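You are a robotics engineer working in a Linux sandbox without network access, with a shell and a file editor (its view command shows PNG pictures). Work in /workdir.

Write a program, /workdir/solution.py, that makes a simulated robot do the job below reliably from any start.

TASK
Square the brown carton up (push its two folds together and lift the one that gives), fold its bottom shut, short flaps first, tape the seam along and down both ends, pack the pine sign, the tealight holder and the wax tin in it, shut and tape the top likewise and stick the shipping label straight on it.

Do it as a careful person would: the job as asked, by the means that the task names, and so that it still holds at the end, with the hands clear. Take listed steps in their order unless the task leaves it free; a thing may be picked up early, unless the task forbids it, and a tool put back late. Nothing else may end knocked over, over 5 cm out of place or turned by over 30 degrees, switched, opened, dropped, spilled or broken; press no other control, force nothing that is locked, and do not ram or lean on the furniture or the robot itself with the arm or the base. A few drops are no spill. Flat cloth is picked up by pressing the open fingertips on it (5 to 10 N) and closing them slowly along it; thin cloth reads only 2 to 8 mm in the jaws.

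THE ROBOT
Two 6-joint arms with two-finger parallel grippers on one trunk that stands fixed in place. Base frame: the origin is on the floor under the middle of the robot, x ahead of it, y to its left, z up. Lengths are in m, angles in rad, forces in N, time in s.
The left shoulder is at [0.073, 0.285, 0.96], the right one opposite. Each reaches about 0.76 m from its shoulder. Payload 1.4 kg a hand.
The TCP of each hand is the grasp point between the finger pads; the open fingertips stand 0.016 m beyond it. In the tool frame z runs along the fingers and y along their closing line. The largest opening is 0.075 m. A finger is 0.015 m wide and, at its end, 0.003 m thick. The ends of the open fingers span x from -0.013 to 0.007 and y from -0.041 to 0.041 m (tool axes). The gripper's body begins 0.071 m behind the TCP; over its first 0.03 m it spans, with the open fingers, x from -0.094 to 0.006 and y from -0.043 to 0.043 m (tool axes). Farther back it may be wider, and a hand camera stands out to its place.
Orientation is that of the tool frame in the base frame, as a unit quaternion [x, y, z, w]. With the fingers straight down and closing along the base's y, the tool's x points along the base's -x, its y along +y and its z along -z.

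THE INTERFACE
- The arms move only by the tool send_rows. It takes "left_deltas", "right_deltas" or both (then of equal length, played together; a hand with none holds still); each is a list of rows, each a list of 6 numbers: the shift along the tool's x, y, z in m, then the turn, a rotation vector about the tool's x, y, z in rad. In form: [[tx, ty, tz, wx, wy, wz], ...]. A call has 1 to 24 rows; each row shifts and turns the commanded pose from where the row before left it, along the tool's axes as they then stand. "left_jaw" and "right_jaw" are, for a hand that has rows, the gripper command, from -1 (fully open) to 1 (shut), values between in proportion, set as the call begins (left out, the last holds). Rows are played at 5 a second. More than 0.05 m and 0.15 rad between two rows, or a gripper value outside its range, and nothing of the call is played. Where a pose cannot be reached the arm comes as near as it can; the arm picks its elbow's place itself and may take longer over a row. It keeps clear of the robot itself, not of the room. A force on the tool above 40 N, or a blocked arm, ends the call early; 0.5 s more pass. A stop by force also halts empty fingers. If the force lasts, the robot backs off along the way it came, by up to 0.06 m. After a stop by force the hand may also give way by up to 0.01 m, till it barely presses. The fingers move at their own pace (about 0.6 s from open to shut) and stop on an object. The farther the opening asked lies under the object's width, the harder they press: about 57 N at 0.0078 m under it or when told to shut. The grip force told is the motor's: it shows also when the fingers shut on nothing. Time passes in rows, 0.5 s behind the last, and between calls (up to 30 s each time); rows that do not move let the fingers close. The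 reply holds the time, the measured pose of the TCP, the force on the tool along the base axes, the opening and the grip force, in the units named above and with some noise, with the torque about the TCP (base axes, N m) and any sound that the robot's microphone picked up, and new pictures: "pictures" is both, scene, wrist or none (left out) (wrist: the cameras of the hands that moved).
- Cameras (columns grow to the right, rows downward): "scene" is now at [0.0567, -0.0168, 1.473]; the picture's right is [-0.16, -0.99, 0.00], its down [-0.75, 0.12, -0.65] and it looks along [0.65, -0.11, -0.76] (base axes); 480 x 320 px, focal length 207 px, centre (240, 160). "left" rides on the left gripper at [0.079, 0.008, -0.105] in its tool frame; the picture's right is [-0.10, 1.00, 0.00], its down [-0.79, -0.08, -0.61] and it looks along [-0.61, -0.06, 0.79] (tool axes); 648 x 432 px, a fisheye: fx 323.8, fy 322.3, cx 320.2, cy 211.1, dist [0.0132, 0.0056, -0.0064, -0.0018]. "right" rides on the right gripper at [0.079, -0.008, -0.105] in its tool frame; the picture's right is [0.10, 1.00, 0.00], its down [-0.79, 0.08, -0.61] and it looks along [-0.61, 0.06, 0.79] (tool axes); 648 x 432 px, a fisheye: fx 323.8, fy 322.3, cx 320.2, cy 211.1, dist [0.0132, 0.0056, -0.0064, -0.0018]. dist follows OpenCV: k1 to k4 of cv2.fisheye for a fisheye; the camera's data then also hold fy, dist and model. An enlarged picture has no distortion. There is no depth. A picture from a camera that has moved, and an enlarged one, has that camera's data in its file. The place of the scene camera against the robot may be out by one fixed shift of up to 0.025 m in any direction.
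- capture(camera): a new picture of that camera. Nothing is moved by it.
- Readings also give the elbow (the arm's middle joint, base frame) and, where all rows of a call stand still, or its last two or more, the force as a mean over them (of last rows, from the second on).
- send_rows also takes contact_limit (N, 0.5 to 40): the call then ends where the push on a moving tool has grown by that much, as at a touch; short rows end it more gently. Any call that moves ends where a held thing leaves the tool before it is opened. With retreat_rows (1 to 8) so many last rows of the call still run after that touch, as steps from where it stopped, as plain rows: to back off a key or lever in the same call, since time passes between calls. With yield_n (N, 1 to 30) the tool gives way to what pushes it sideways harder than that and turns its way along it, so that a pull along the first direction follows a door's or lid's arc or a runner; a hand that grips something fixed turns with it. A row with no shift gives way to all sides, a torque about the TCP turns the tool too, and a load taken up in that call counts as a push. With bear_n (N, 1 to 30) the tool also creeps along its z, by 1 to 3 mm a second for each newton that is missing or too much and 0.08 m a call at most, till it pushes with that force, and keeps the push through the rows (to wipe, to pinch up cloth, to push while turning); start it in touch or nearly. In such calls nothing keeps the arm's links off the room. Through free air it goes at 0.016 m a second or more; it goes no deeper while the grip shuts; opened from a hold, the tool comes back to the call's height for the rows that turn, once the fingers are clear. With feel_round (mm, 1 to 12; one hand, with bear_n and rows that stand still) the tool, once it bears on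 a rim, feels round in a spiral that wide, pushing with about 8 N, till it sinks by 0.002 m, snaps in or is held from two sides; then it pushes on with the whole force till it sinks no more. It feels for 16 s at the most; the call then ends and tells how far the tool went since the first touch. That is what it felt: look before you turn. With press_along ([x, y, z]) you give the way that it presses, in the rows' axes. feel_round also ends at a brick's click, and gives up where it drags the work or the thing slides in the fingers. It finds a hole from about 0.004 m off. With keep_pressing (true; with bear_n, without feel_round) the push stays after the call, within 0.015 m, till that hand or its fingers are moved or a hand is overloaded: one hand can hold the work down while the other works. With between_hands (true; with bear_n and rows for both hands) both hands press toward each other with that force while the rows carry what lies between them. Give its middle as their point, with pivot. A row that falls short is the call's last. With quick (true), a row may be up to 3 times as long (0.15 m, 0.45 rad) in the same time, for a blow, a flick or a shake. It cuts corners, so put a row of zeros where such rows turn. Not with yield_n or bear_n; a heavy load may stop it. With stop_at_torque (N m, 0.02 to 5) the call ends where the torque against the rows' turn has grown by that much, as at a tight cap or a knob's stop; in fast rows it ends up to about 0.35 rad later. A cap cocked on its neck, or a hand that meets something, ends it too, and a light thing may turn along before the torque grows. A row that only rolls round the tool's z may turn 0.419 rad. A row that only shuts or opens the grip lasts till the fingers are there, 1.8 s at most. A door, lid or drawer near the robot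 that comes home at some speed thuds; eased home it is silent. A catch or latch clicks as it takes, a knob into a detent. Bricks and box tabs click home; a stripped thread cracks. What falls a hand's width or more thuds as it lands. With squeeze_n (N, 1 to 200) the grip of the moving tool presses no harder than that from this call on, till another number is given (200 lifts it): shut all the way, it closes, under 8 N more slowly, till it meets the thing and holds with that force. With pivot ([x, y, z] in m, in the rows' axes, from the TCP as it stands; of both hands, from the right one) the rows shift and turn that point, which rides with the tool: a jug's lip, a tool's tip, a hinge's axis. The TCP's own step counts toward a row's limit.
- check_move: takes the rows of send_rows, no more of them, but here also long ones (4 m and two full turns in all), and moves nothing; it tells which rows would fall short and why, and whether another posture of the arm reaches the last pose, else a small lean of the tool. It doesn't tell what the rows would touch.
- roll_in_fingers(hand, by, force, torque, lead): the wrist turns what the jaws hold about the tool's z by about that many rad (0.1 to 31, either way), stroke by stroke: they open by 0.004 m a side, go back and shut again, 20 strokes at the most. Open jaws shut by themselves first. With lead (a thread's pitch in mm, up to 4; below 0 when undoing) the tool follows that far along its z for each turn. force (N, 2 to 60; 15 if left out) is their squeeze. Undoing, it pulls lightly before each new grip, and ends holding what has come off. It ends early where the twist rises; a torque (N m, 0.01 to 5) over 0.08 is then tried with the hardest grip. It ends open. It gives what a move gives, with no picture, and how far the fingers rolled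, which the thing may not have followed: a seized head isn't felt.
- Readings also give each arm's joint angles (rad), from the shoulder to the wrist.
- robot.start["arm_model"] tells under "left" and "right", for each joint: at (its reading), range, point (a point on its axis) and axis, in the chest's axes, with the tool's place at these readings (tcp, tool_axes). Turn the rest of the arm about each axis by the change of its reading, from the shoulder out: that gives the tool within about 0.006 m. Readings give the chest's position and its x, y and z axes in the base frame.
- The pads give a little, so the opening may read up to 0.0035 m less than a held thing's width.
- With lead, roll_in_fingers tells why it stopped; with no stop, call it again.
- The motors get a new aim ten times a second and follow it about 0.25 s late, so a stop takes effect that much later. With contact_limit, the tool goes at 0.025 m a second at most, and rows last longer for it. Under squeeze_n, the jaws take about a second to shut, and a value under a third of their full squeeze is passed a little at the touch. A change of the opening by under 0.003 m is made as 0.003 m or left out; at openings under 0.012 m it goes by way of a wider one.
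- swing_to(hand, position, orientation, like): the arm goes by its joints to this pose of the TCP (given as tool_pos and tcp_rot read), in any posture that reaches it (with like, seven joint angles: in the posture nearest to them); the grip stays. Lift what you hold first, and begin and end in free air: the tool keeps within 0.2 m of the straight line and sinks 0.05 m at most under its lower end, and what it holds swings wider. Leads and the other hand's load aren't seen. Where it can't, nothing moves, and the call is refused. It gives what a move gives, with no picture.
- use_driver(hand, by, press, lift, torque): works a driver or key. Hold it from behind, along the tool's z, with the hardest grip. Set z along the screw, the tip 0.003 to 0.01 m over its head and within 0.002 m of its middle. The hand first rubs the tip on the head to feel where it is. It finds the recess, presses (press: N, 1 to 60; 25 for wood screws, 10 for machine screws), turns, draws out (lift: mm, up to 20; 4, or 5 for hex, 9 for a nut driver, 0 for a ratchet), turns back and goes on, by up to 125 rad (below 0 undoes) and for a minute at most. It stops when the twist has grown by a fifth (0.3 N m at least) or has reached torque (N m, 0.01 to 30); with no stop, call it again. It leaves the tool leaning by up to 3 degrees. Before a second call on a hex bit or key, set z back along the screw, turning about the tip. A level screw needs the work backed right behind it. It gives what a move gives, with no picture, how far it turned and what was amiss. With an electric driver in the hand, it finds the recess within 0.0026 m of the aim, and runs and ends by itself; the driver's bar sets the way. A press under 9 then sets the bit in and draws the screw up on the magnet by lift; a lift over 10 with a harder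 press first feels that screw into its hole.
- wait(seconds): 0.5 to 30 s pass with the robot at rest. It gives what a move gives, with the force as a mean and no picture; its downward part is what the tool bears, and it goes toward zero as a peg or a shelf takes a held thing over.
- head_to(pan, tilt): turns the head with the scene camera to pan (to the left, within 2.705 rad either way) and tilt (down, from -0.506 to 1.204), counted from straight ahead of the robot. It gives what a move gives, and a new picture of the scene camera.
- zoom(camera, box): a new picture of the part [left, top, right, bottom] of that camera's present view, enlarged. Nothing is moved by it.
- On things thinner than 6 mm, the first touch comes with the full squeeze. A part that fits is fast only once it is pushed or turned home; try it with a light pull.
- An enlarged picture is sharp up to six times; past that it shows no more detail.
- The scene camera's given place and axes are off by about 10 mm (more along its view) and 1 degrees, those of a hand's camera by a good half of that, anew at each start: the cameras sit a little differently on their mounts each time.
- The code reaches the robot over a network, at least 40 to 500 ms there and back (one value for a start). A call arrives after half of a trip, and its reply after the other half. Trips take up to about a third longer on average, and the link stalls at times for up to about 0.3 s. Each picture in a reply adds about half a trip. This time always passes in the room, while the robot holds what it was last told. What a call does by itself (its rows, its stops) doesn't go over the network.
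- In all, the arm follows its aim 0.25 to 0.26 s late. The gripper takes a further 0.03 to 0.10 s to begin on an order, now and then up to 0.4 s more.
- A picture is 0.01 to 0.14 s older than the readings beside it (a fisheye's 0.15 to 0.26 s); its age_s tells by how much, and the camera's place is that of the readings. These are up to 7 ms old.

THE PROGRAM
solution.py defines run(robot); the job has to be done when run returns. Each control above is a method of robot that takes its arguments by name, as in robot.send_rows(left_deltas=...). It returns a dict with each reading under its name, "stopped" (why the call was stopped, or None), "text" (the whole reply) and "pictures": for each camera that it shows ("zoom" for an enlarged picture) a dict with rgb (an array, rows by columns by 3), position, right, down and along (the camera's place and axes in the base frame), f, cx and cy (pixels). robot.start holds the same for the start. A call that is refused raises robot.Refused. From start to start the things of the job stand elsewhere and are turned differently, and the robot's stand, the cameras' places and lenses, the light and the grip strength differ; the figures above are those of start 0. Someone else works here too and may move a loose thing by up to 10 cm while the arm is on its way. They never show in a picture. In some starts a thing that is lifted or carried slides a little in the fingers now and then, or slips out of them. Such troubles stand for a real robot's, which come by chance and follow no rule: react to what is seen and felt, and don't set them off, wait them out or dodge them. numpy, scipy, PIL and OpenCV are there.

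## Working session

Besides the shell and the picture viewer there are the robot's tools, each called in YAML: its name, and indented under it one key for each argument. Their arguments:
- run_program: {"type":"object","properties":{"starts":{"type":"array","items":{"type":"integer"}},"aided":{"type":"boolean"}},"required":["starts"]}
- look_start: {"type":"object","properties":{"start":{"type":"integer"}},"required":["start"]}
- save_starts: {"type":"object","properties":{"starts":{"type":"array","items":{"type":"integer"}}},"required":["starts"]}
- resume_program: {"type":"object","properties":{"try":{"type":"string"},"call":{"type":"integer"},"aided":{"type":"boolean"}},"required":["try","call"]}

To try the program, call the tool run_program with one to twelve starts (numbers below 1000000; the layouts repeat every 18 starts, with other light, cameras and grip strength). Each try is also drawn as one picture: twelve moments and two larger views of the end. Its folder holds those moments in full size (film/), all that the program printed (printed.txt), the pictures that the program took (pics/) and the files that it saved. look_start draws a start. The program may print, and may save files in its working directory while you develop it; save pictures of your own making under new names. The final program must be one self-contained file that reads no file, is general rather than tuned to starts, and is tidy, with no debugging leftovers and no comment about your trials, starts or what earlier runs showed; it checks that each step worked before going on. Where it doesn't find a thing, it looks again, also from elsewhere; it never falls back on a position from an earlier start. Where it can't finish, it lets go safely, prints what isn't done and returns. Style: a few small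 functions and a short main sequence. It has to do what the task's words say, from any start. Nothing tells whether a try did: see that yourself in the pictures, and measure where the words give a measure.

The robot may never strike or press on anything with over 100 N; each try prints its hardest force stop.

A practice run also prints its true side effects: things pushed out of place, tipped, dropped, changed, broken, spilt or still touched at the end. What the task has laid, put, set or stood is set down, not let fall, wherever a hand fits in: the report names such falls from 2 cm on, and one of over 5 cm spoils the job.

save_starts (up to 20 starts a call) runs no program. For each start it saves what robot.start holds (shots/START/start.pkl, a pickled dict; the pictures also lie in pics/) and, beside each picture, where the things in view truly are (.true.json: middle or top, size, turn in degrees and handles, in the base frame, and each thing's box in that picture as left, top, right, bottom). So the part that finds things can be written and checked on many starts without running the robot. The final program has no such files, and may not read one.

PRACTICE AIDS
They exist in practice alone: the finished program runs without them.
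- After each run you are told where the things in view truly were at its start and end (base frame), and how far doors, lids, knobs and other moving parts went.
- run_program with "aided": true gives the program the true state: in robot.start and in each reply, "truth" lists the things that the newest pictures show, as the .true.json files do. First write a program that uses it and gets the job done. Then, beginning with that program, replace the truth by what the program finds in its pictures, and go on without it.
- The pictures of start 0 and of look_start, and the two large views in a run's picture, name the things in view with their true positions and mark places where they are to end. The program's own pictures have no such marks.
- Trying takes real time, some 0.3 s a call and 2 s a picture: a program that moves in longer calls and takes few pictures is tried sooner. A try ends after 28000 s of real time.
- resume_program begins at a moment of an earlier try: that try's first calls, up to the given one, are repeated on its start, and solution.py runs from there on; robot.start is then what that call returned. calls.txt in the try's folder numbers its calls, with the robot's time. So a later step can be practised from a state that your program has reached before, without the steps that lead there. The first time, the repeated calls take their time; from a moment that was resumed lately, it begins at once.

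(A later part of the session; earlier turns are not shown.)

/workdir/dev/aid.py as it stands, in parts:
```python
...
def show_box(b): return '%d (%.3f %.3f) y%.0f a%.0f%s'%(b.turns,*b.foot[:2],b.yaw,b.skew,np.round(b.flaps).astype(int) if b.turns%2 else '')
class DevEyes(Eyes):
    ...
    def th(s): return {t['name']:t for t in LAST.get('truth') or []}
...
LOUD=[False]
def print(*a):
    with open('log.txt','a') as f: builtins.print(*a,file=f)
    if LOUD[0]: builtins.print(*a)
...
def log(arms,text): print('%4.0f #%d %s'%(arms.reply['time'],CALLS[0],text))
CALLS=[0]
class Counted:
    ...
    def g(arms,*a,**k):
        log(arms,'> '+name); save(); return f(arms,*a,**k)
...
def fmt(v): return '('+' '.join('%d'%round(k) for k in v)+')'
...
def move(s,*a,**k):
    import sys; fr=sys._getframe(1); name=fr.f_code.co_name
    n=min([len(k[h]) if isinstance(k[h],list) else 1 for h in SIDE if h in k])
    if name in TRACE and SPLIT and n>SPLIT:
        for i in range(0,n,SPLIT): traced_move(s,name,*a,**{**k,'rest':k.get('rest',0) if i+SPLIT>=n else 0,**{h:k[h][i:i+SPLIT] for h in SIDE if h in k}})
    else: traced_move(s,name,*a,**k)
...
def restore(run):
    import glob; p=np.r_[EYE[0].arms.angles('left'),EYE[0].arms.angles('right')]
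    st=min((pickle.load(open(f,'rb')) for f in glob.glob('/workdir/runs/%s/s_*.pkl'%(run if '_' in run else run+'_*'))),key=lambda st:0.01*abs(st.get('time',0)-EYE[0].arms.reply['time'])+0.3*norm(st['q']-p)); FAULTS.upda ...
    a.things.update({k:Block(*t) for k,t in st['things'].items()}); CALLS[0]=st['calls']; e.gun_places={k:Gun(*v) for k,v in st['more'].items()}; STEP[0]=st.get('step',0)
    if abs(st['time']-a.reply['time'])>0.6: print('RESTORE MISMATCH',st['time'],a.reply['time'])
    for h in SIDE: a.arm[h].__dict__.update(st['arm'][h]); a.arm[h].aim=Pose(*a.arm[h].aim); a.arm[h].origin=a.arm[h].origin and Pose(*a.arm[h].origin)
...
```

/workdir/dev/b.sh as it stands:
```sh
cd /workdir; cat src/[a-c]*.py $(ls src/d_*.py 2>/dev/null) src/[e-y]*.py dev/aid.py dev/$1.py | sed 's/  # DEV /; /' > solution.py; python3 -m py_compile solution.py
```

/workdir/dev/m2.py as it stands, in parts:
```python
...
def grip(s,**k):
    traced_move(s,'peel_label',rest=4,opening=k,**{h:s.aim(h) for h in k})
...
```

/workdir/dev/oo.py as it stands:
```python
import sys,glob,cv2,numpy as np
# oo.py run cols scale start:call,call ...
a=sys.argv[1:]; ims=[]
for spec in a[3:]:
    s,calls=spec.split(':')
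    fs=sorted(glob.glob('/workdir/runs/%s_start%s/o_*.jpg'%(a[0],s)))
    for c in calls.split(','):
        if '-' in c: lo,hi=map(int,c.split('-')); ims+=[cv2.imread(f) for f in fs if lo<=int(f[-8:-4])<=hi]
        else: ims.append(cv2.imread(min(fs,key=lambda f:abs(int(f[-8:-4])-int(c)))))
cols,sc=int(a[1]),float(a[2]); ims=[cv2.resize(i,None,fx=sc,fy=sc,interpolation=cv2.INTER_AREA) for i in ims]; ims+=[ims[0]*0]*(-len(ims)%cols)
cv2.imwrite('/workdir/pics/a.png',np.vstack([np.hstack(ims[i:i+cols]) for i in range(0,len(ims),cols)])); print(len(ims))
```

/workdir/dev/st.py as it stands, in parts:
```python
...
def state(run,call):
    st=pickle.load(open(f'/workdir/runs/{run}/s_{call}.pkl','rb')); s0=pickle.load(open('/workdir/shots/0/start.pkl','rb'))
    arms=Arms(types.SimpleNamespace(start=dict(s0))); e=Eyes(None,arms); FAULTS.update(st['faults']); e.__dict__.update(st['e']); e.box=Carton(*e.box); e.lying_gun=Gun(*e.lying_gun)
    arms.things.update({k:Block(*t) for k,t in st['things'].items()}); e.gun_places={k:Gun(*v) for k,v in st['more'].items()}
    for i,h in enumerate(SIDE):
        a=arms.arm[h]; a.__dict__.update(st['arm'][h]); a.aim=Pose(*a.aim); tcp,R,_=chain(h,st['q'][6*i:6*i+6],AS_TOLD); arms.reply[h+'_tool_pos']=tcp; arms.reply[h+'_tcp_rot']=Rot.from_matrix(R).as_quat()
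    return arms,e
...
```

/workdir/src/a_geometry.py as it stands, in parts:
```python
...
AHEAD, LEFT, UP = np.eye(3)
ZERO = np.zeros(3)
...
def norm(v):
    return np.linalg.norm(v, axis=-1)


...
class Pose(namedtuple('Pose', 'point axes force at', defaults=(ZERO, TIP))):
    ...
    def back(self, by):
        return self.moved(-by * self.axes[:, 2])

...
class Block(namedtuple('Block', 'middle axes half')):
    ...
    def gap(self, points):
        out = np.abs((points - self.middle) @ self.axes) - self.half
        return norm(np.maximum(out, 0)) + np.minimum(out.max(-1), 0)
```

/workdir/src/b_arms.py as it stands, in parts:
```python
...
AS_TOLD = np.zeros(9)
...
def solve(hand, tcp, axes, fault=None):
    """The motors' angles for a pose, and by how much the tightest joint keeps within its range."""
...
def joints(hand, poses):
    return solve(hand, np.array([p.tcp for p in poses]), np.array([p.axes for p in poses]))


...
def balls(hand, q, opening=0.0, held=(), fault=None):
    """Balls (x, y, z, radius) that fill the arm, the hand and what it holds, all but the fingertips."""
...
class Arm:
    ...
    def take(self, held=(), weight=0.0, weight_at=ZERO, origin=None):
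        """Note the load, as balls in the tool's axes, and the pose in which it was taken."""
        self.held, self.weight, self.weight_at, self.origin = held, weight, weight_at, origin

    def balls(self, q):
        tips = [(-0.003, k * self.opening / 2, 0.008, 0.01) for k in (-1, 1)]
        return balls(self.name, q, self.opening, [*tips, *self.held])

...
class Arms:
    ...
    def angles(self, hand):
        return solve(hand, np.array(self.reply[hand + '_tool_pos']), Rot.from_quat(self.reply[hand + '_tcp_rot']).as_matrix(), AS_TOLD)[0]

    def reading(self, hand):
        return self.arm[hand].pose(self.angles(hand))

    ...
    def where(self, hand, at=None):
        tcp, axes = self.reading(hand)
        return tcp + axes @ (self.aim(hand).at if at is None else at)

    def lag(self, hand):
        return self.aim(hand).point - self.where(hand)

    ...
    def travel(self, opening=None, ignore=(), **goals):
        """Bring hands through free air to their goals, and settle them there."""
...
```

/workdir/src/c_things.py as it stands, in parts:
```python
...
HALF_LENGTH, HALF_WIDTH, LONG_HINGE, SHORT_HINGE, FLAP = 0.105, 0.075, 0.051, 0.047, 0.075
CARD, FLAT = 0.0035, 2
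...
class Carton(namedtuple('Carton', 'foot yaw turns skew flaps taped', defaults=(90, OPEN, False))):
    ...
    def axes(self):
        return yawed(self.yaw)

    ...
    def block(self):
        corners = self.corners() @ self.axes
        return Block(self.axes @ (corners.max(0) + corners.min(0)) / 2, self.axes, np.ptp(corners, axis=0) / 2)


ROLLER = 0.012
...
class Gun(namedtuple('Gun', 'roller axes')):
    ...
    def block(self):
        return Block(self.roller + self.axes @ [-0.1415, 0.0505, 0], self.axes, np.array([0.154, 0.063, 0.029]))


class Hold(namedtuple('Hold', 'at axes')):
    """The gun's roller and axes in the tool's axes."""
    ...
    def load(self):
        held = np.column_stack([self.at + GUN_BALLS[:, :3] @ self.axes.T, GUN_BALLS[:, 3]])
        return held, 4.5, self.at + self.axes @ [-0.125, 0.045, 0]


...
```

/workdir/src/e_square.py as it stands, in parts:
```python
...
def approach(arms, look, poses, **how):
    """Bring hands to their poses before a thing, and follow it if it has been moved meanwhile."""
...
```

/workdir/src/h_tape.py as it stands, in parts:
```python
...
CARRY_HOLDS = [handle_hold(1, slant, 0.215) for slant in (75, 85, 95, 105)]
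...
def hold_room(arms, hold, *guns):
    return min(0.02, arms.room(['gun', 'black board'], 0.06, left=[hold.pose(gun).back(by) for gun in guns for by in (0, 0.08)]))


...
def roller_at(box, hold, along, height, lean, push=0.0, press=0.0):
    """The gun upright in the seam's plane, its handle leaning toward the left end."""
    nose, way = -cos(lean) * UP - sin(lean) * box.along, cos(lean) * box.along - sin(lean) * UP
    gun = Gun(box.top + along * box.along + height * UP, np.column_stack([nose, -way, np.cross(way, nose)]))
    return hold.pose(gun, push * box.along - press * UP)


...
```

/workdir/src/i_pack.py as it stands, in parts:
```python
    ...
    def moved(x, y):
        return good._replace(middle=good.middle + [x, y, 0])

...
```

View /workdir/pics/a.png

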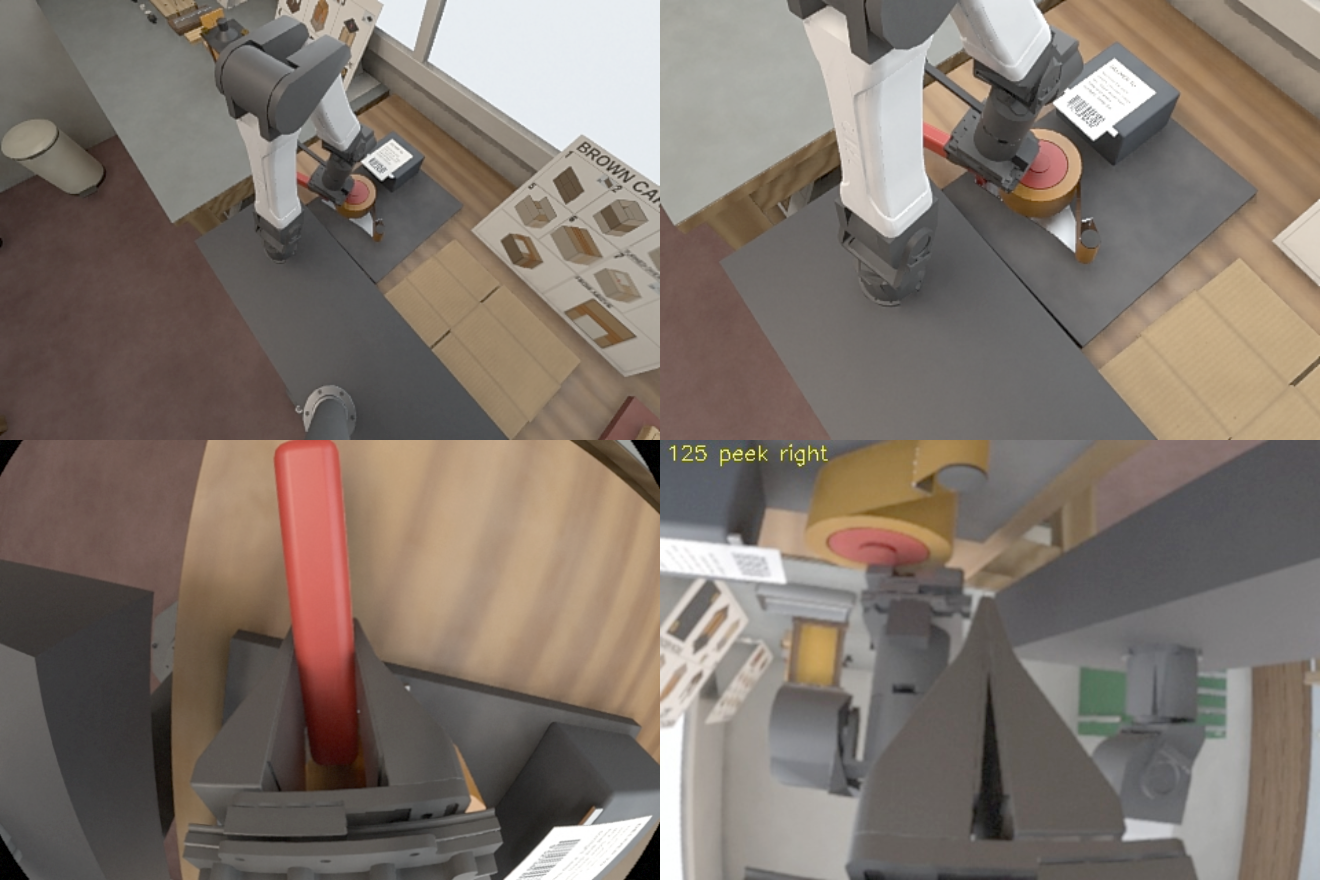

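```bash
cd /workdir; for d in runs/188_start* runs/194_start*; do echo "$d $(grep -h '^gauge' $d/log.txt | head -1 | cut -c1-130) $(grep -h '^level' $d/log.txt | head -1) $(grep -h 'gun err' $d/log.txt | head -1 | sed 's/.*gun err//')"; done | sed 's/runs.//'; cat src/d_gauge.py; sed -n '/^def leaflet_shape/,$p' src/d_find.py
```

```text
188_start101 gauge 24 0.82 [[0.4, -0.9, 0.0, 1.0, -0.8, 1.2], [0.6, -0.7, 0.1, 3.5, -0.4, 1.6]] [[5.0, 11.0, 2.0], [17.0, 10.0, 3.0]] level [2, 1] 0.0059  [-7. 23.  0.] tilt 0
188_start104 gauge 24 1.01 [[-0.5, -0.4, -0.3, 2.7, 1.4, -2.9], [0.2, -0.3, 0.3, 4.2, 0.5, -2.9]] [[11.0, 6.0, 2.0], [23.0, 4.0, 4.0]] level [-1, 1] 0.0062  [0. 7. 0.] tilt 0
188_start108 gauge 24 0.95 [[0.0, -0.1, -0.2, -1.8, -1.9, -2.2], [-0.1, -0.2, -0.4, -1.0, 1.7, 0.4]] [[-1.0, 17.0, 11.0], [-1.0, 2.0, 10.0]] level [5, 5] 0.0058 
188_start109 gauge 24 1.04 [[-0.0, -0.4, 0.5, 1.6, -1.1, 0.8], [0.3, -0.4, -0.0, -1.4, -1.1, 3.1]] [[14.0, -13.0, 10.0], [-3.0, -15.0, 7.0]] level [4, 2] 0.0058  [ -5. -21.   0.] tilt 0
188_start110 gauge 23 1.04 [[0.0, -0.4, 0.0, -0.5, 0.4, -2.4], [-0.1, -0.6, 0.3, 0.6, 1.6, 1.1]] [[3.0, 2.0, 4.0], [10.0, -2.0, 4.0]] level [0, -1] 0.0057 
188_start111 gauge 24 1.2 [[-0.4, -1.8, 1.1, -9.0, -0.2, -3.8], [0.0, -0.5, -0.5, -0.3, 0.7, -1.0]] [[-31.0, 29.0, 2.0], [1.0, 19.0, 0.0]] level [-4, -2] 0.006  [ 2. 23.  0.] tilt 0
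188_start112 gauge 24 0.86 [[-0.2, -0.0, -0.4, -0.1, -1.8, -1.6], [0.0, -0.5, 0.2, -1.5, -1.0, -0.3]] [[6.0, 18.0, 12.0], [-1.0, 13.0, 9.0]] level [6, 3] 0.0059  [ 4. -8.  0.] tilt 0
188_start113 gauge 23 0.83 [[-0.4, -0.5, -0.6, 0.7, 0.4, 0.4], [0.4, -0.4, 0.0, -4.7, -0.8, 1.4]] [[4.0, -10.0, 6.0], [-18.0, -12.0, 10.0]] level [3, 1] 0.006  [ 2. -8.  0.] tilt 0
188_start114 gauge 23 0.85 [[-0.6, -0.8, -0.3, 2.8, 1.7, 0.8], [-0.1, -0.5, 0.4, 1.2, 0.3, 0.4]] [[15.0, -20.0, 1.0], [8.0, -17.0, 10.0]] level [1, 5] 0.0059 
188_start115 gauge 22 1.01 [[-0.4, -0.7, -0.2, 4.2, 1.0, -0.5], [-1.2, -0.8, 0.2, 5.4, 0.9, -0.1]] [[21.0, -7.0, -2.0], [23.0, -2.0, -2.0]] level [-3, -3] 0.0059  [-1. -7.  0.] tilt 0
188_start116 gauge 24 0.84 [[-0.1, 0.2, -0.7, 1.7, 0.1, 2.9], [-0.5, 0.2, 0.1, 1.6, 2.5, 4.0]] [[2.0, 8.0, 8.0], [7.0, 3.0, 5.0]] level [2, -1] 0.0058  [-1. 11.  0.] tilt 0
188_start117 gauge 24 0.89 [[-0.4, -0.6, 0.2, 3.4, -1.7, 0.3], [0.2, 0.4, -0.7, -5.9, -0.1, -1.1]] [[28.0, -12.0, 4.0], [-18.0, -23.0, 13.0]] level [1, 2] 0.0058  [21. -7.  0.] tilt 0
194_start110 gauge 23 1.04 [[-0.2, -0.4, 0.0, -0.5, 0.4, -2.4], [-0.4, -0.6, 0.4, 0.6, 1.6, 1.1]] [[4.0, 4.0, 4.0], [9.0, 0.0, 3.0]] level [-1, -1] 0.0059 
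194_start115 gauge 23 1.03 [[-0.6, -0.6, -0.3, 4.2, 0.9, -0.5], [-1.2, -0.7, 0.2, 5.3, 0.9, -0.0]] [[22.0, -5.0, -1.0], [23.0, -2.0, -1.0]] level [-3, -2] 0.0059  [ 3. -9.  0.] tilt 0
194_start117 gauge 24 0.96 [[-0.2, -0.6, 0.3, 3.4, -1.6, 0.3], [0.3, 0.3, -0.6, -5.9, -0.1, -1.1]] [[24.0, -16.0, 3.0], [-20.0, -25.0, 11.0]] level [0, 1] 0.0058  [21. -5.  0.] tilt 0
194_start118 gauge 24 0.79 [[0.2, -0.6, -0.2, 0.9, -0.7, -2.1], [-0.2, -0.3, -0.1, 1.7, 1.9, -0.9]] [[8.0, -12.0, 4.0], [11.0, -18.0, 7.0]] level [0, 5] 0.0073  [ 13. -19.   0.] tilt 0
194_start119 gauge 24 0.96 [[0.1, -0.3, -0.1, 1.1, -0.7, 1.7], [0.1, -0.5, 0.0, 3.7, -0.3, 1.2]] [[11.0, -20.0, 7.0], [18.0, -18.0, 6.0]] level [7, 3] 0.0057  [  5. -12.   0.] tilt 0
194_start120 gauge 24 1.11 [[-0.4, -0.4, -0.4, 0.4, 0.4, 1.5], [-0.6, -0.1, -0.0, 0.4, 0.6, -4.2]] [[7.0, -24.0, 7.0], [7.0, -21.0, 8.0]] level [2, 1] 0.0059  [  8. -30.   0.] tilt 0
194_start121 gauge 23 0.92 [[-0.4, -0.6, -0.3, 2.0, 0.6, 0.6], [0.1, -0.2, -0.0, 1.5, 0.7, -2.3]] [[10.0, 5.0, 7.0], [12.0, 4.0, 11.0]] level [4, 5] 0.0057 
194_start122 gauge 24 1.04 [[-0.2, -0.4, -0.5, 3.1, 1.3, -3.0], [0.4, -0.5, 0.2, 4.3, 0.6, -3.4]] [[9.0, 14.0, 2.0], [25.0, 14.0, 2.0]] level [0, 0] 0.0058  [ 2. 29.  0.] tilt 0
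194_start123 gauge 24 1.18 [[-0.9, -0.3, -0.2, -0.9, 3.1, -0.2], [0.3, -0.3, -0.3, -0.7, -1.5, 3.2]] [[1.0, 3.0, 12.0], [1.0, 6.0, 10.0]]   [11. 11.  0.] tilt 0
194_start124 gauge 24 1.09 [[-0.2, 0.3, -0.2, -5.3, 1.2, -7.9], [0.1, -0.6, -0.3, -3.4, -0.2, 1.0]] [[-16.0, 24.0, 10.0], [-9.0, 17.0, 1.0]] level [1, -3] 0.006  [-5. 30.  0.] tilt 0
194_start125 gauge 24 0.81 [[0.0, -0.1, -0.1, -2.5, 0.9, 1.0], [-0.1, -0.8, 0.3, -1.0, -0.2, 3.7]] [[-7.0, -4.0, 6.0], [-0.0, 0.0, 1.0]] level [-2, -3] 0.0061  [3. 9. 0.] tilt 0
194_start126 gauge 23 0.89 [[-0.0, -0.4, -0.7, -1.2, -1.9, -2.0], [-0.3, -0.3, -0.3, -0.9, 1.6, 0.4]] [[-2.0, -8.0, 4.0], [-2.0, -22.0, 8.0]] level [2, 4] 0.0059  [ 2. -7.  0.] tilt 0
# ---------------------------------------------------------------- gauging the arms

FAULT_SPREAD = np.array([0.011, 0.014, 0.014, 0.09, 0.02, 0.035, 0.02, 0.015, 0.005])
CAMERA_AT, CAMERA_SIGHT = np.array([0.079, 0, -0.105]), unit([-0.45, 0, 0.89])
Shot = namedtuple('Shot', 'hand q at head_rays hand_rays')


def gauging_poses(arms, hand, count=12):
    """Postures, as unlike as can be, in which the hand's camera faces the leaflet."""
    sheet = arms.things['leaflet']
    q = arms.chance.uniform(LOW + 0.2, HIGH - 0.2, (300000, 6))
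    tcp, axes, _ = chain(hand, q)
    sight = sheet.middle - 0.1 * sheet.axes[:, 0] - tcp - axes @ CAMERA_AT
    q = q[(np.abs((tcp - [0.38, 0.08 * SIDE[hand], 0.94]) / [0.13, 0.23, 0.11]).max(1) < 1) & (axes[:, 2, 2] < 0.1) & (norm(sight) < 0.55)
          & ((unit(sight) * (axes @ CAMERA_SIGHT)).sum(1) > cos(33)) & (unit(sight) @ sheet.axes[:, 0] > cos(55))]
    q = q[arms.clearance(arms.arm[hand].balls(q)) > 0.04]
    chosen = [0]
    while len(chosen) < count:
        chosen.append(norm(q[:, None] - q[chosen]).min(1).argmax())
    q = q[chosen][np.argsort(q[chosen, 5])]
    return [Pose(tcp, axes, ZERO, ZERO) for tcp, axes in zip(*chain(hand, q)[:2])]


def on_page(sheet, spots):
    """Points on the leaflet's face, by millimetres from a corner."""
    return sheet.middle + (0.001 * spots - [0.23, 0.17]) @ sheet.axes[:, 1:].T - 0.1 * sheet.axes[:, 0]


def marks(rgb, project, sheet):
    """Striking points of the leaflet as a picture shows it, and their descriptions."""
    pixels = project(on_page(sheet, np.stack(np.meshgrid(np.arange(460), np.arange(340)), -1))).astype(np.float32)
    page = cv2.remap(cv2.cvtColor(rgb, cv2.COLOR_RGB2GRAY), pixels, None, cv2.INTER_LINEAR)
    spots, looks = cv2.SIFT_create(contrastThreshold=0.012).detectAndCompute(cv2.GaussianBlur(page, (0, 0), 1), None)
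    return np.array([spot.pt for spot in spots]), looks


def hand_shot(hand, q, picture, head, head_marks, sheet):
    """The rays from the head, and from the hand's camera in the tool's axes, to the same points of the leaflet."""
    def fisheye(points):
        d = (points - picture['position']) @ np.column_stack([picture[k] for k in ('right', 'down', 'along')])
        off = np.minimum(1.5, np.arctan2(norm(d[..., :2]), d[..., 2]))[..., None]
        bent = off * np.polyval([*picture['dist'][::-1], 1], off ** 2)
        return [picture['cx'], picture['cy']] + bent * unit(d[..., :2]) * [picture['f'], picture['fy']] - 0.5

    (spots, looks), (tcp, axes, _) = marks(picture['rgb'], fisheye, sheet), chain(hand, q, AS_TOLD)
    expect(len(spots) > 12, 'the leaflet is not in view')
    pairs = np.array([(spots[a.queryIdx], head_marks[0][a.trainIdx])
                      for a, b in cv2.BFMatcher().knnMatch(looks, head_marks[1], k=2) if a.distance < 0.8 * b.distance])
    expect(len(pairs) > 12, 'the leaflet is not in view')
    pairs = pairs[cv2.findHomography(pairs[:, 0], pairs[:, 1], cv2.RANSAC, 2.0)[1][:, 0] > 0]
    expect(len(np.unique(pairs[:, 1].round(-1), axis=0)) > 12, 'the leaflet is not in view')
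    seen, known = on_page(sheet, pairs[np.linspace(0, len(pairs) - 1, 32).astype(int)]).swapaxes(0, 1)
    return Shot(hand, q + sag(hand, q), (picture['position'] - tcp) @ axes, unit(known - head.eye), unit(seen - picture['position']) @ axes)


def arm_faults(shots, eye, sheet):
    """The faults of both arms that bring the shots into line, and by how many pixels they then still miss.
    The leaflet and the hands' cameras may be a little off as well."""
    groups = [Shot(*map(np.array, zip(*(shot for shot in shots if shot.hand == hand)))) for hand in SIDE]

    def misses(x):
        normal, found = unit(sheet.axes @ [1, 0.01 * x[0], 0.015 * x[1]]), []
        depth = (sheet.middle - 0.1 * sheet.axes[:, 0] - eye) @ normal + 0.003 * x[2]
        for hand, shot, own in zip(SIDE, groups, x[3:].reshape(2, -1)):
            tcp, axes, _ = chain(hand, shot.q, FAULT_SPREAD * own[:9])
            points = eye + shot.head_rays * depth / (shot.head_rays @ normal)[..., None]
            rays = unit((points - tcp[:, None]) @ axes - (shot.at + 0.004 * own[9:12])[:, None])
            found.append(324 * (rays @ Rot.from_rotvec(0.006 * own[12:]).as_matrix() - shot.hand_rays))
        return np.concatenate(found).reshape(-1, 3)

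    def weighed(x, scale):
        miss = misses(x)
        return np.concatenate([(miss / (1 + (norm(miss)[:, None] / scale) ** 2) ** 0.35).ravel() / 3.5, x])

    x = np.zeros(33)
    for scale in (30, 8, 3):
        x = least_squares(weighed, x, args=[scale]).x
    return FAULT_SPREAD * x[3:].reshape(2, -1)[:, :9], np.median(norm(misses(x)))


def leaflet_shape(x):
    return NO_FACES, sides(box_faces(leaflet(x))[3:4])


def plate_shape(x):
    return NO_FACES, np.array([(PLATE_EDGE, 0.35 * LEFT)])


def carton_of(box, x):
    return box._replace(foot=on_table(x), yaw=x[2], skew=x[3], flaps=tuple(x[4:]))


def carton_shape(box):
    """The carton's shape by (x, y, yaw, skew, four flaps)."""
    return lambda x: solid(carton_of(box, x).faces())


def carton_numbers(box):
    return np.array([*box.foot[:2], box.yaw, box.skew, *box.flaps])


def fit(view, shape, colour, guess, reach, swing):
    """(x, y, yaw) of a thing of a known shape and colour."""
    paint = view.paint(colour)
    x = view.search(shape, np.array(guess, float), paint, reach, swing, max(0.004, reach / 8))[0]
    x = view.search(shape, x, paint, max(0.006, reach / 8), min(swing, 4), 0.003, 2)[0]
    return view.refine(shape, x, [0.01, 0.01, 3])


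def fit_carton(view, box, reach=0.024, swing=10, stiff=False):
    """The carton near a guess; a stiff one keeps its skew and its flaps."""
    shape, paint = carton_shape(box), view.paint('card')

    def varied(x, index, values):
        return [np.concatenate([x[:index], [value], x[index + 1:]]) for value in values]

    def sharpness(x):
        return view.match(Sketch(shape(x), view.eye), paint * (box.turns == LYING), 1)[0]

    shears, folds = (box.turns in ways and not (stiff or box.taped) for ways in ((LYING, BOTTOM_UP), (BOTTOM_UP, UPRIGHT)))
    x = view.search(shape, carton_numbers(box), paint, reach, swing, 0.008 if reach < 0.05 else 0.012)[0]
    if box.turns % 1:
        tilted = [box._replace(turns=BOTTOM_UP + tilt / 90) for tilt in range(25, 76, 4)]
        (x, _), box = max(((view.search(carton_shape(b), x, paint, 0.024, 0, 0.006), b) for b in tilted), key=lambda found: found[0][1])
        shape = carton_shape(box)
    elif shears:
        skews = (FLAT, 13, 22, 32, 43, 54, 65, 75, 83, 90, 98, 108) if box.turns == LYING else (25, 35, 45, 55, 65, 75, 82, 90, 98, 110)
        tries = varied(x, 3, [skew for skew in skews if abs(skew - box.skew) < 25])
        x = max((view.search(shape, t, paint, 0.016, 0 if box.turns == LYING else 5) for t in tries), key=lambda found: found[1])[0]
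    x = view.search(shape, x, paint, 0.008, 4, 0.004, 2)[0]
    spread = [0.01, 0.01, 3, *np.where([shears and x[3] > FLAT] + [folds] * 4, 4, 1e-3)]
    x = view.refine(shape, x, spread)
    if shears and box.turns == LYING and x[3] > 50:
        skews = np.add.outer([x[3], 180 - x[3]], np.arange(-9, 10, 1.5)).flat
        x = max((t + np.pad(0.15 * (cos(t[3]) - cos(x[3])) * yawed(x[2])[:2, 1], (0, 6)) for t in varied(x, 3, skews)), key=sharpness)
    elif folds:
        for index, (guess, (angles, cost)) in enumerate(zip(box.flaps, FLAP_ANGLES[:2 if min(box.flaps[:2]) > 40 else 4]), 4):
            x = max(varied(x, index, angles), key=lambda t: sharpness(t) - cost * min(abs(t[index] - guess), 35))
    return carton_of(box, view.refine(shape, x, spread, (2, 2)))


def fit_held_gun(view, gun, grip):
    """The gun near a guess, which is off mainly by a turn about the grip; its red hub leads the way."""
    def turned(x):
        spin = Rot.from_rotvec(x[3:]).as_matrix()
        return Gun(grip + x[:3] + spin @ (gun.roller - grip), spin @ gun.axes)

    spread, hub = np.repeat([0.003, 0.05], 3), view.project(view.peak('red', gun.hub[2], 0.05, gun.hub, (0.05, 0.05)))
    x = spread * least_squares(lambda x: [*(view.project(turned(spread * x).hub) - hub), *x], np.zeros(6)).x
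    return turned(view.refine(lambda x: gun_shape(turned(x)), x, spread, (6, 4, 3, 2)))


def plate_offset(view):
    """How far ahead of its place the edge of the robot's own plate seems to lie."""
    offsets = np.arange(-0.05, 0.05, 0.001)
    grid = PLATE_EDGE + offsets[:, None, None] * AHEAD + np.linspace(0, 0.35, 30)[:, None] * LEFT
    return offsets[np.cumsum(view.sample(view.colour('grey'), view.project(grid)).mean(1) - 0.6).argmax()]


def calibrate(sights, mount):
    """The camera's mount that fits best to things of known size and height; a sight is (view, shape, (x, y, yaw))."""
    numbers = np.concatenate([mount / MOUNT_SPREAD, np.zeros(3 * len(sights))])

    def shapes(numbers):
        for (view, shape, x), change in zip(sights, numbers[6:].reshape(-1, 3)):
            view.remount(numbers[:6] * MOUNT_SPREAD)
            yield view, shape(x + change * [0.05, 0.05, 5])

    for reach in (6, 5, 4, 3, 2, 2):
        misses = [view.sightings(shape, reach, 0.008) for view, shape in shapes(numbers)]
        numbers = adjust(lambda numbers: np.concatenate([miss(shape) for miss, (_, shape) in zip(misses, shapes(numbers))]), numbers)
    return numbers[:6] * MOUNT_SPREAD
```

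```bash
cd /workdir; cat > dev/m3.py <<'E'
TRACE=set(); SHOW='zoom'; SPLIT=0; FORCES=True; LOUD=[1]
def err(arms,eyes,tag,hold,h='left'):
    p,R=arms.arm[h].command; g0=hold.gun(*arms.reading(h)); r=arms.robot.capture(camera='left'); t=eyes.th().get('red tape gun')
    im=cv2.resize(r['pictures'][h]['rgb'],(480,320)); cv2.imwrite('o_%04d.jpg'%CALLS[0],(255*(im/255)**0.7).astype(np.uint8)[...,::-1])
    print(tag,arms.angles(h).round(2),fmt(1000*arms.lag(h)),fmt(arms.reply[h+'_force']),arms.reply[h+'_ft_torque'],arms.gap(h),t and (fmt(1000*(t['centre']-g0.block().middle)),t['tilt'],fmt(1000*(t['handles'][0]-arms.where(h,ZERO)))))
def main(arms,eyes):
    restore('194_start123')
    place=eyes.gun_places['stand']; gun=eyes.gun()
    hold = max(CARRY_HOLDS, key=lambda hold: hold_room(arms, hold, gun, place))
    arms.arm['left'].take()
    gun = approach(arms, eyes.gun, lambda gun: dict(left=hold.pose(gun).back(0.07)), opening=0.06)
    arms.move(step=0.015, rest=1, left=hold.pose(gun)); err(arms,eyes,'at',hold)
    arms.grip(left=0); err(arms,eyes,'grip',hold)
    arms.arm['left'].take(*hold.load(), hold.pose(gun))
    arms.things.pop('gun')
    arms.move(step=0.012, left=hold.pose(gun).moved(0.03 * UP)); err(arms,eyes,'up',hold)
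    pose=hold.pose(place)
    arms.travel(left=pose.moved(0.07*UP)); err(arms,eyes,0.07,hold)
    for z in (0.04,0.02,0.01,0):
        try: arms.move(step=0.006,rest=1,left=pose.moved(z*UP))
        except Trouble as t: print(t); break
        err(arms,eyes,z,hold)
E
sh dev/b.sh m3
```

```text
(no output)
```

resume_program:
  try: "194_start123"
  call: 102
  aided: true

```text
start 123: the program ran to its end; ended at 242 s after 14 calls; force stops 1, the hardest at 52 N; side effects: tape gun is still touched; picture: runs/196_start123/film.png
truly, at the start (base frame, m): pine sign middle [0.345, -0.432, 0.764], turned 2.0 degrees; brown carton inside top [0.26, -0.012, 0.818], turned -92.0 degrees; tealight holder middle [0.395, -0.552, 0.775], turned -4.0 degrees; wax tin middle [0.297, -0.551, 0.769], turned 0.0 degrees; shipping label middle [0.42, 0.341, 0.83], turned -89.0 degrees; brown carton left wall middle [0.306, 0.016, 0.748], turned to 2.0 degrees (shut 90.0, open 0.0); brown carton left bottom flap middle [0.221, 0.019, 0.748], turned to 0.0 degrees (shut 90.0, open 0.0); brown carton front bottom flap middle [0.216, -0.011, 0.742], turned to 0.0 degrees (shut 90.0, open 0.0); brown carton left top flap middle [0.391, 0.013, 0.748], turned to 0.0 degrees (shut 90.0, open 0.0); brown carton front top flap middle [0.394, -0.017, 0.742], turned to 0.0 degrees (shut 90.0, open 0.0); brown carton back wall middle [0.299, -0.164, 0.751], turned to 178.0 degrees (shut 90.0, open 0.0); brown carton back bottom flap middle [0.211, -0.16, 0.751], turned to 0.0 degrees (shut 90.0, open 0.0); brown carton right bottom flap middle [0.213, -0.191, 0.744], turned to -0.0 degrees (shut 90.0, open 0.0); brown carton back top flap middle [0.388, -0.167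, 0.751], turned to 0.0 degrees (shut 90.0, open 0.0); red work board middle [0.345, -0.502, 0.747], turned 0.0 degrees; red tape gun middle [0.351, 0.2, 0.784], turned 1.0 degrees
truly, at the end (base frame, m): pine sign middle [0.345, -0.432, 0.764], turned 2.0 degrees; brown carton inside top [0.26, -0.012, 0.818], turned -92.0 degrees; tealight holder middle [0.395, -0.552, 0.775], turned -4.0 degrees; wax tin middle [0.297, -0.551, 0.769], turned 0.0 degrees; shipping label middle [0.42, 0.342, 0.831], turned -89.0 degrees; red tape gun middle [0.294, 0.358, 0.843], turned -73.0 degrees; black work board middle [0.356, 0.268, 0.747], turned -89.0 degrees; label feeder middle [0.446, 0.342, 0.792], turned -89.0 degrees; red work board middle [0.345, -0.502, 0.747], turned 0.0 degrees; scrap tray middle [0.358, 0.76, 0.752], turned -90.0 degrees; brown carton right bottom flap middle [0.213, -0.191, 0.744], turned to -0.0 degrees (shut 90.0, open 0.0); brown carton right wall middle [0.298, -0.194, 0.744], turned to 2.0 degrees (shut 90.0, open 0.0); brown carton back bottom flap middle [0.211, -0.16, 0.751], turned to 0.0 degrees (shut 90.0, open 0.0); brown carton left bottom flap middle [0.221, 0.019, 0.748], turned to 0.0 degrees (shut 90.0, open 0.0); brown carton left wall middle [0.306, 0.016, 0.748], turned to 2.0 degrees (shut 90.0, open 0.0); brown carton back wall middle [0.299, -0.164, 0.751], turned to 178.0 degrees (shut 90.0, open 0.0)
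truly, parts that move: brown carton left wall turns from 90 (shut) to 0 (open) degrees: 2 at the start, 2 to 2 on the way, 2 at the end; brown carton left bottom flap turns from 90 (shut) to 0 (open) degrees: 0 at the start, 0 to 0 on the way, 0 at the end; brown carton front bottom flap turns from 90 (shut) to 0 (open) degrees: 0 at the start, 0 to 0 on the way, 0 at the end; brown carton left top flap turns from 90 (shut) to 0 (open) degrees: 0 at the start, 0 to 0 on the way, 0 at the end; brown carton front top flap turns from 90 (shut) to 0 (open) degrees: 0 at the start, 0 to 0 on the way, 0 at the end; brown carton back wall turns from 90 (shut) to 0 (open) degrees: 178 at the start, 178 to 178 on the way, 178 at the end; brown carton back bottom flap turns from 90 (shut) to 0 (open) degrees: 0 at the start, 0 to 0 on the way, 0 at the end; brown carton right bottom flap turns from 90 (shut) to 0 (open) degrees: -0 at the start, -0 to -0 on the way, -0 at the end
RESTORE MISMATCH 206.3 215.9
 216 #102 gun err [7. 7. 0.] tilt 0
 216 #103 gun err [7. 7. 0.] tilt 0
 222 #105 gun err [7. 7. 0.] tilt 0
at [-0.32  0.58  1.98  0.85 -0.15 -0.38] (-3 -6 -16) (6 0 18) [0.76, -0.9, -0.15] 0.06 ('(-9 -7 -17)', 0, '(-29 -5 -15)')
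grip [-0.33  0.57  1.99  0.85 -0.15 -0.38] (1 -5 -14) (3 0 17) [0.56, -0.9, -0.28] 0.023 ('(-4 -4 -17)', 0, '(-24 0 -15)')
up [-0.33  0.55  1.98  0.88 -0.16 -0.38] (0 -1 3) (0 1 -9) [-0.08, 0.28, -0.06] 0.0218 ('(-5 0 -19)', 1, '(-24 -2 -17)')
0.07 [ 0.24 -0.04  2.49  0.65  0.17  1.48] (-13 3 -14) (0 -6 14) [-0.75, -1.56, -0.71] 0.0218 ('(-1 -1 -19)', 6, '(-7 18 -19)')
the arm was stopped: stopped in row 4 (left hand): the force on the tool passed its limit at 52 N (the readings are from after the stop); the commanded pose is now the measured one
```

```bash
cd /workdir; ls runs/196_start123/; python3 dev/oo.py 196 3 1.2 123:105-113
```

```text
calls.txt
data.pkl
film
film.png
log.txt
o_0102.jpg
o_0103.jpg
o_0105.jpg
o_0107.jpg
o_0109.jpg
o_0111.jpg
o_0113.jpg
pics
printed.txt
solution.py
6
```

View /workdir/pics/a.png

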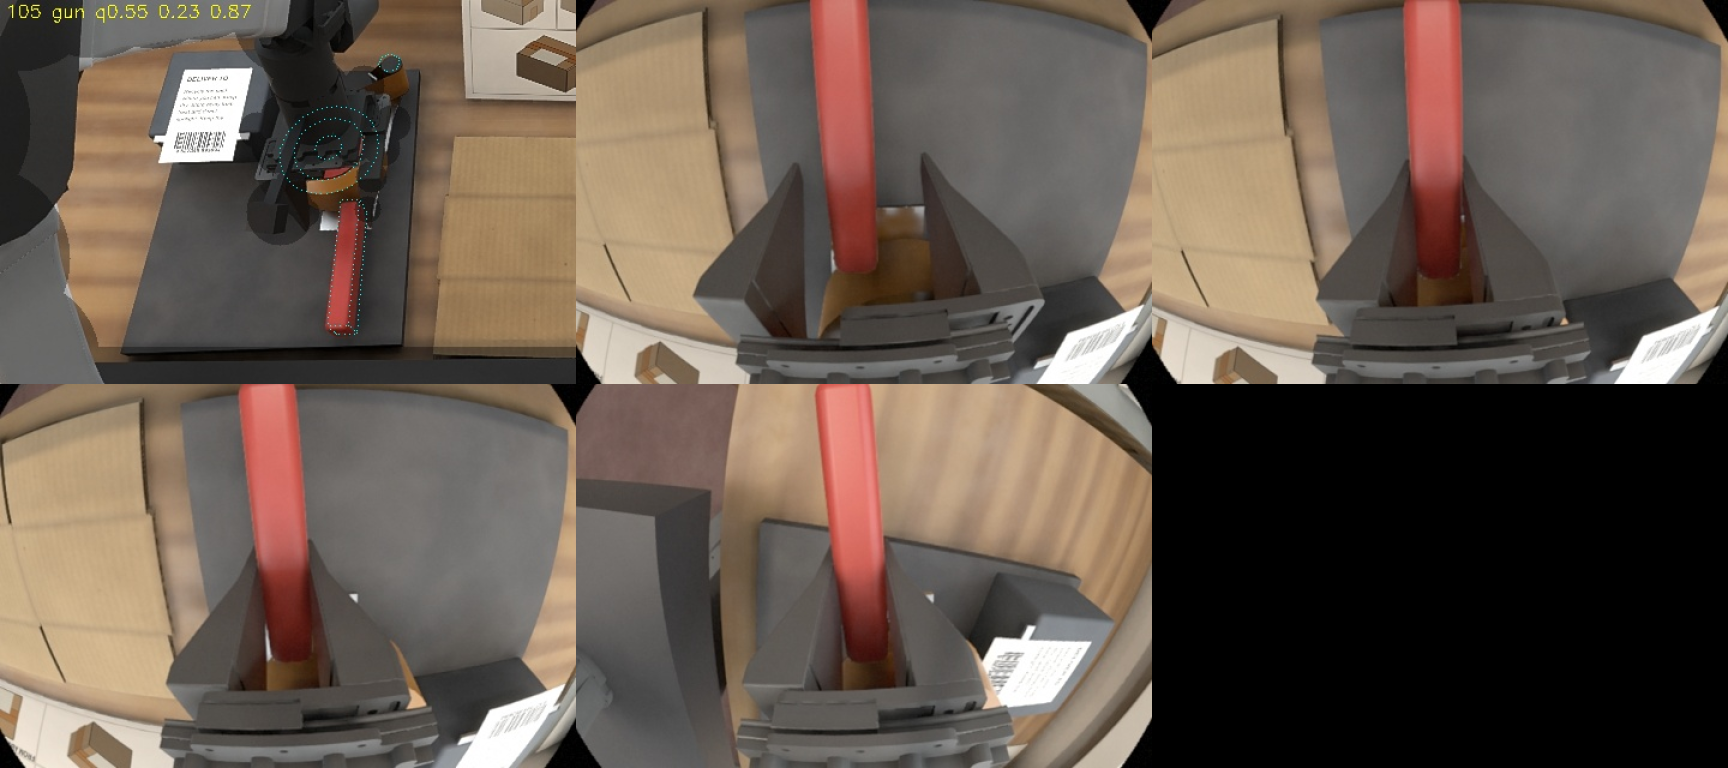

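```bash
cd /workdir; cat > /tmp/t1.py <<'E'
exec(open('/workdir/dev/st.py').read())
import re,glob
for d in sorted(glob.glob('runs/194_start*')+glob.glob('runs/188_start*')):
    t=open(d+'/log.txt').read()
    for m in re.finditer(r'#(\d+) > run_strip\n(.*)\n(.*)',t):
        arms,e=state(d[5:],int(m[1])); box=e.box; end=HALF_LENGTH+CARD+ROLLER
        arm=arms.arm['left']; A=arm.aim; g=roller_at(box,Hold(ZERO,np.eye(3)),-0.06,0.05,15)
        hold=Hold(A.at,A.axes.T@g.axes)
        ps=[roller_at(box,hold,*p) for p in ((-end-0.025,0.05,15),(-end-0.025,0,13),(-end-0.025,-0.052,12),(-end-0.002,-0.05,6),(-end,0,7))]
        q=joints('left',ps)[0]; qr=arms.angles('right'); qc=solve('right',*arms.arm['right'].command,AS_TOLD)[0]
        L=balls('left',q,0,fault=AS_TOLD); out=[]
        for r in (qr,qc):
            R=balls('right',r,0,fault=AS_TOLD); D=norm(L[:,:,None,:3]-R[None,None,:,:3])-L[:,:,None,3]-R[None,None,:,3]
            k=np.unravel_index(D.argmin(),D.shape); out.append('%s %s'%(fmt(1000*D.min((1,2))),tuple(map(int,k[1:]))))
        print(d[5:].replace('start',''),show_box(box)[:21],*out,'MEET' if 'meet' in m[2]+m[3] else '')
E
python3 /tmp/t1.py
```

```text
188_101 1 (0.389 0.022) y-29  (99 82 66 66 83) (29, 20) (100 90 91 91 91) (26, 5) 
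188_101 3 (0.398 0.023) y-27  (91 84 65 66 84) (29, 20) (93 89 89 92 90) (26, 5) 
188_104 1 (0.350 -0.013) y-27 (82 79 72 72 80) (29, 20) (83 78 85 82 79) (26, 5) 
188_104 3 (0.360 -0.014) y-26 (84 88 73 73 83) (29, 20) (85 85 89 85 80) (11, 2) 
188_108 1 (0.367 -0.012) y-34 (94 86 72 73 86) (29, 20) (93 88 93 92 89) (26, 6) 
188_108 3 (0.390 -0.005) y-30 (88 86 73 73 87) (29, 20) (90 89 90 87 83) (11, 2) 
188_109 1 (0.398 0.032) y-28  (104 93 81 82 94) (29, 20) (107 94 93 93 94) (26, 6) 
188_109 3 (0.400 0.026) y-26  (98 98 82 83 98) (29, 20) (96 92 97 96 92) (26, 5) 
188_111 1 (0.393 0.021) y-31  (82 59 58 57 59) (29, 20) (105 97 67 69 94) (29, 20) 
188_111 3 (0.391 0.023) y-27  (85 61 59 57 60) (29, 20) (95 89 60 62 86) (29, 20) 
188_112 1 (0.446 -0.029) y-30 (94 86 78 79 86) (29, 20) (97 84 86 84 84) (25, 5) 
188_112 3 (0.442 -0.017) y-29 (94 93 79 80 93) (29, 20) (92 86 93 86 87) (11, 2) 
188_113 1 (0.391 0.022) y-30  (106 101 93 93 101) (29, 20) (108 99 103 103 100) (26, 5) 
188_113 3 (0.386 0.027) y-31  (108 109 96 96 109) (29, 20) (107 106 108 110 106) (26, 5) 
188_114 1 (0.412 0.041) y-28  (108 96 79 79 96) (29, 20) (114 99 97 96 100) (26, 6) 
188_114 3 (0.419 0.056) y-28  (103 98 80 81 98) (29, 20) (107 98 100 99 99) (26, 5) 
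188_115 1 (0.410 -0.039) y-30 (77 72 74 74 73) (26, 5) (80 73 79 75 75) (26, 5) 
188_116 1 (0.395 0.021) y-29  (91 78 57 58 78) (29, 20) (95 82 81 80 83) (26, 6) 
188_116 3 (0.393 0.030) y-28  (89 81 61 62 81) (29, 20) (91 86 87 89 86) (26, 6) 
194_110 1 (0.377 -0.022) y-29 (84 81 69 70 82) (29, 20) (86 80 88 83 81) (26, 5) 
194_110 3 (0.396 -0.024) y-28 (84 87 72 72 81) (29, 20) (82 79 85 78 77) (24, 2) 
194_115 1 (0.408 -0.041) y-29 (76 70 73 73 71) (26, 5) (76 70 75 71 71) (26, 5) 
194_115 3 (0.418 -0.041) y-27 (72 68 75 68 66) (24, 2) (71 64 71 63 62) (24, 2) MEET
194_115 3 (0.418 -0.041) y-27 (72 70 71 70 68) (24, 2) (70 65 72 65 63) (24, 2) MEET
194_117 1 (0.379 0.028) y-31  (106 101 109 108 102) (26, 5) (107 100 105 104 101) (26, 5) 
194_117 3 (0.386 0.029) y-28  (100 101 111 104 101) (26, 4) (98 95 104 98 95) (25, 2) 
194_118 1 (0.392 0.019) y-31  (99 90 74 75 91) (29, 20) (101 91 92 91 92) (26, 5) 
194_118 3 (0.395 0.023) y-28  (92 91 74 74 91) (29, 20) (91 88 93 93 89) (26, 5) 
194_119 1 (0.385 0.016) y-29  (105 84 66 67 84) (29, 20) (106 96 94 96 97) (29, 20) 
194_119 3 (0.395 0.023) y-30  (102 84 64 65 84) (29, 20) (104 99 90 93 99) (29, 20) 
194_120 1 (0.371 0.027) y-30  (107 94 81 82 94) (29, 20) (110 102 104 104 103) (26, 6) 
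194_120 3 (0.387 0.024) y-29  (101 95 81 81 95) (29, 20) (103 100 100 102 101) (29, 20) 
194_121 1 (0.402 0.024) y-33  (106 91 76 77 91) (29, 20) (109 98 97 96 99) (26, 6) 
194_121 3 (0.409 0.022) y-32  (98 95 80 80 95) (29, 20) (99 94 98 97 95) (26, 6) 
194_122 1 (0.354 -0.021) y-30 (85 82 72 73 83) (29, 20) (85 81 89 82 82) (26, 5) 
194_122 3 (0.360 -0.009) y-26 (86 90 72 73 87) (29, 20) (86 87 89 88 82) (11, 2) 
194_124 1 (0.331 0.026) y-27  (105 79 69 69 79) (29, 20) (107 102 81 84 100) (29, 20) 
194_124 3 (0.331 0.026) y-25  (105 78 69 69 79) (29, 20) (107 106 72 75 103) (29, 20) 
194_125 1 (0.385 0.002) y-31  (103 77 64 65 78) (29, 20) (103 96 84 86 97) (29, 20) 
194_125 3 (0.383 -0.005) y-26 (96 81 69 69 81) (29, 20) (96 94 77 79 92) (29, 20) 
194_126 1 (0.384 -0.013) y-34 (94 84 71 71 84) (29, 20) (94 89 94 94 90) (26, 6) 
194_126 3 (0.386 -0.005) y-27 (85 87 74 74 82) (29, 20) (86 85 89 82 80) (11, 2) 
```

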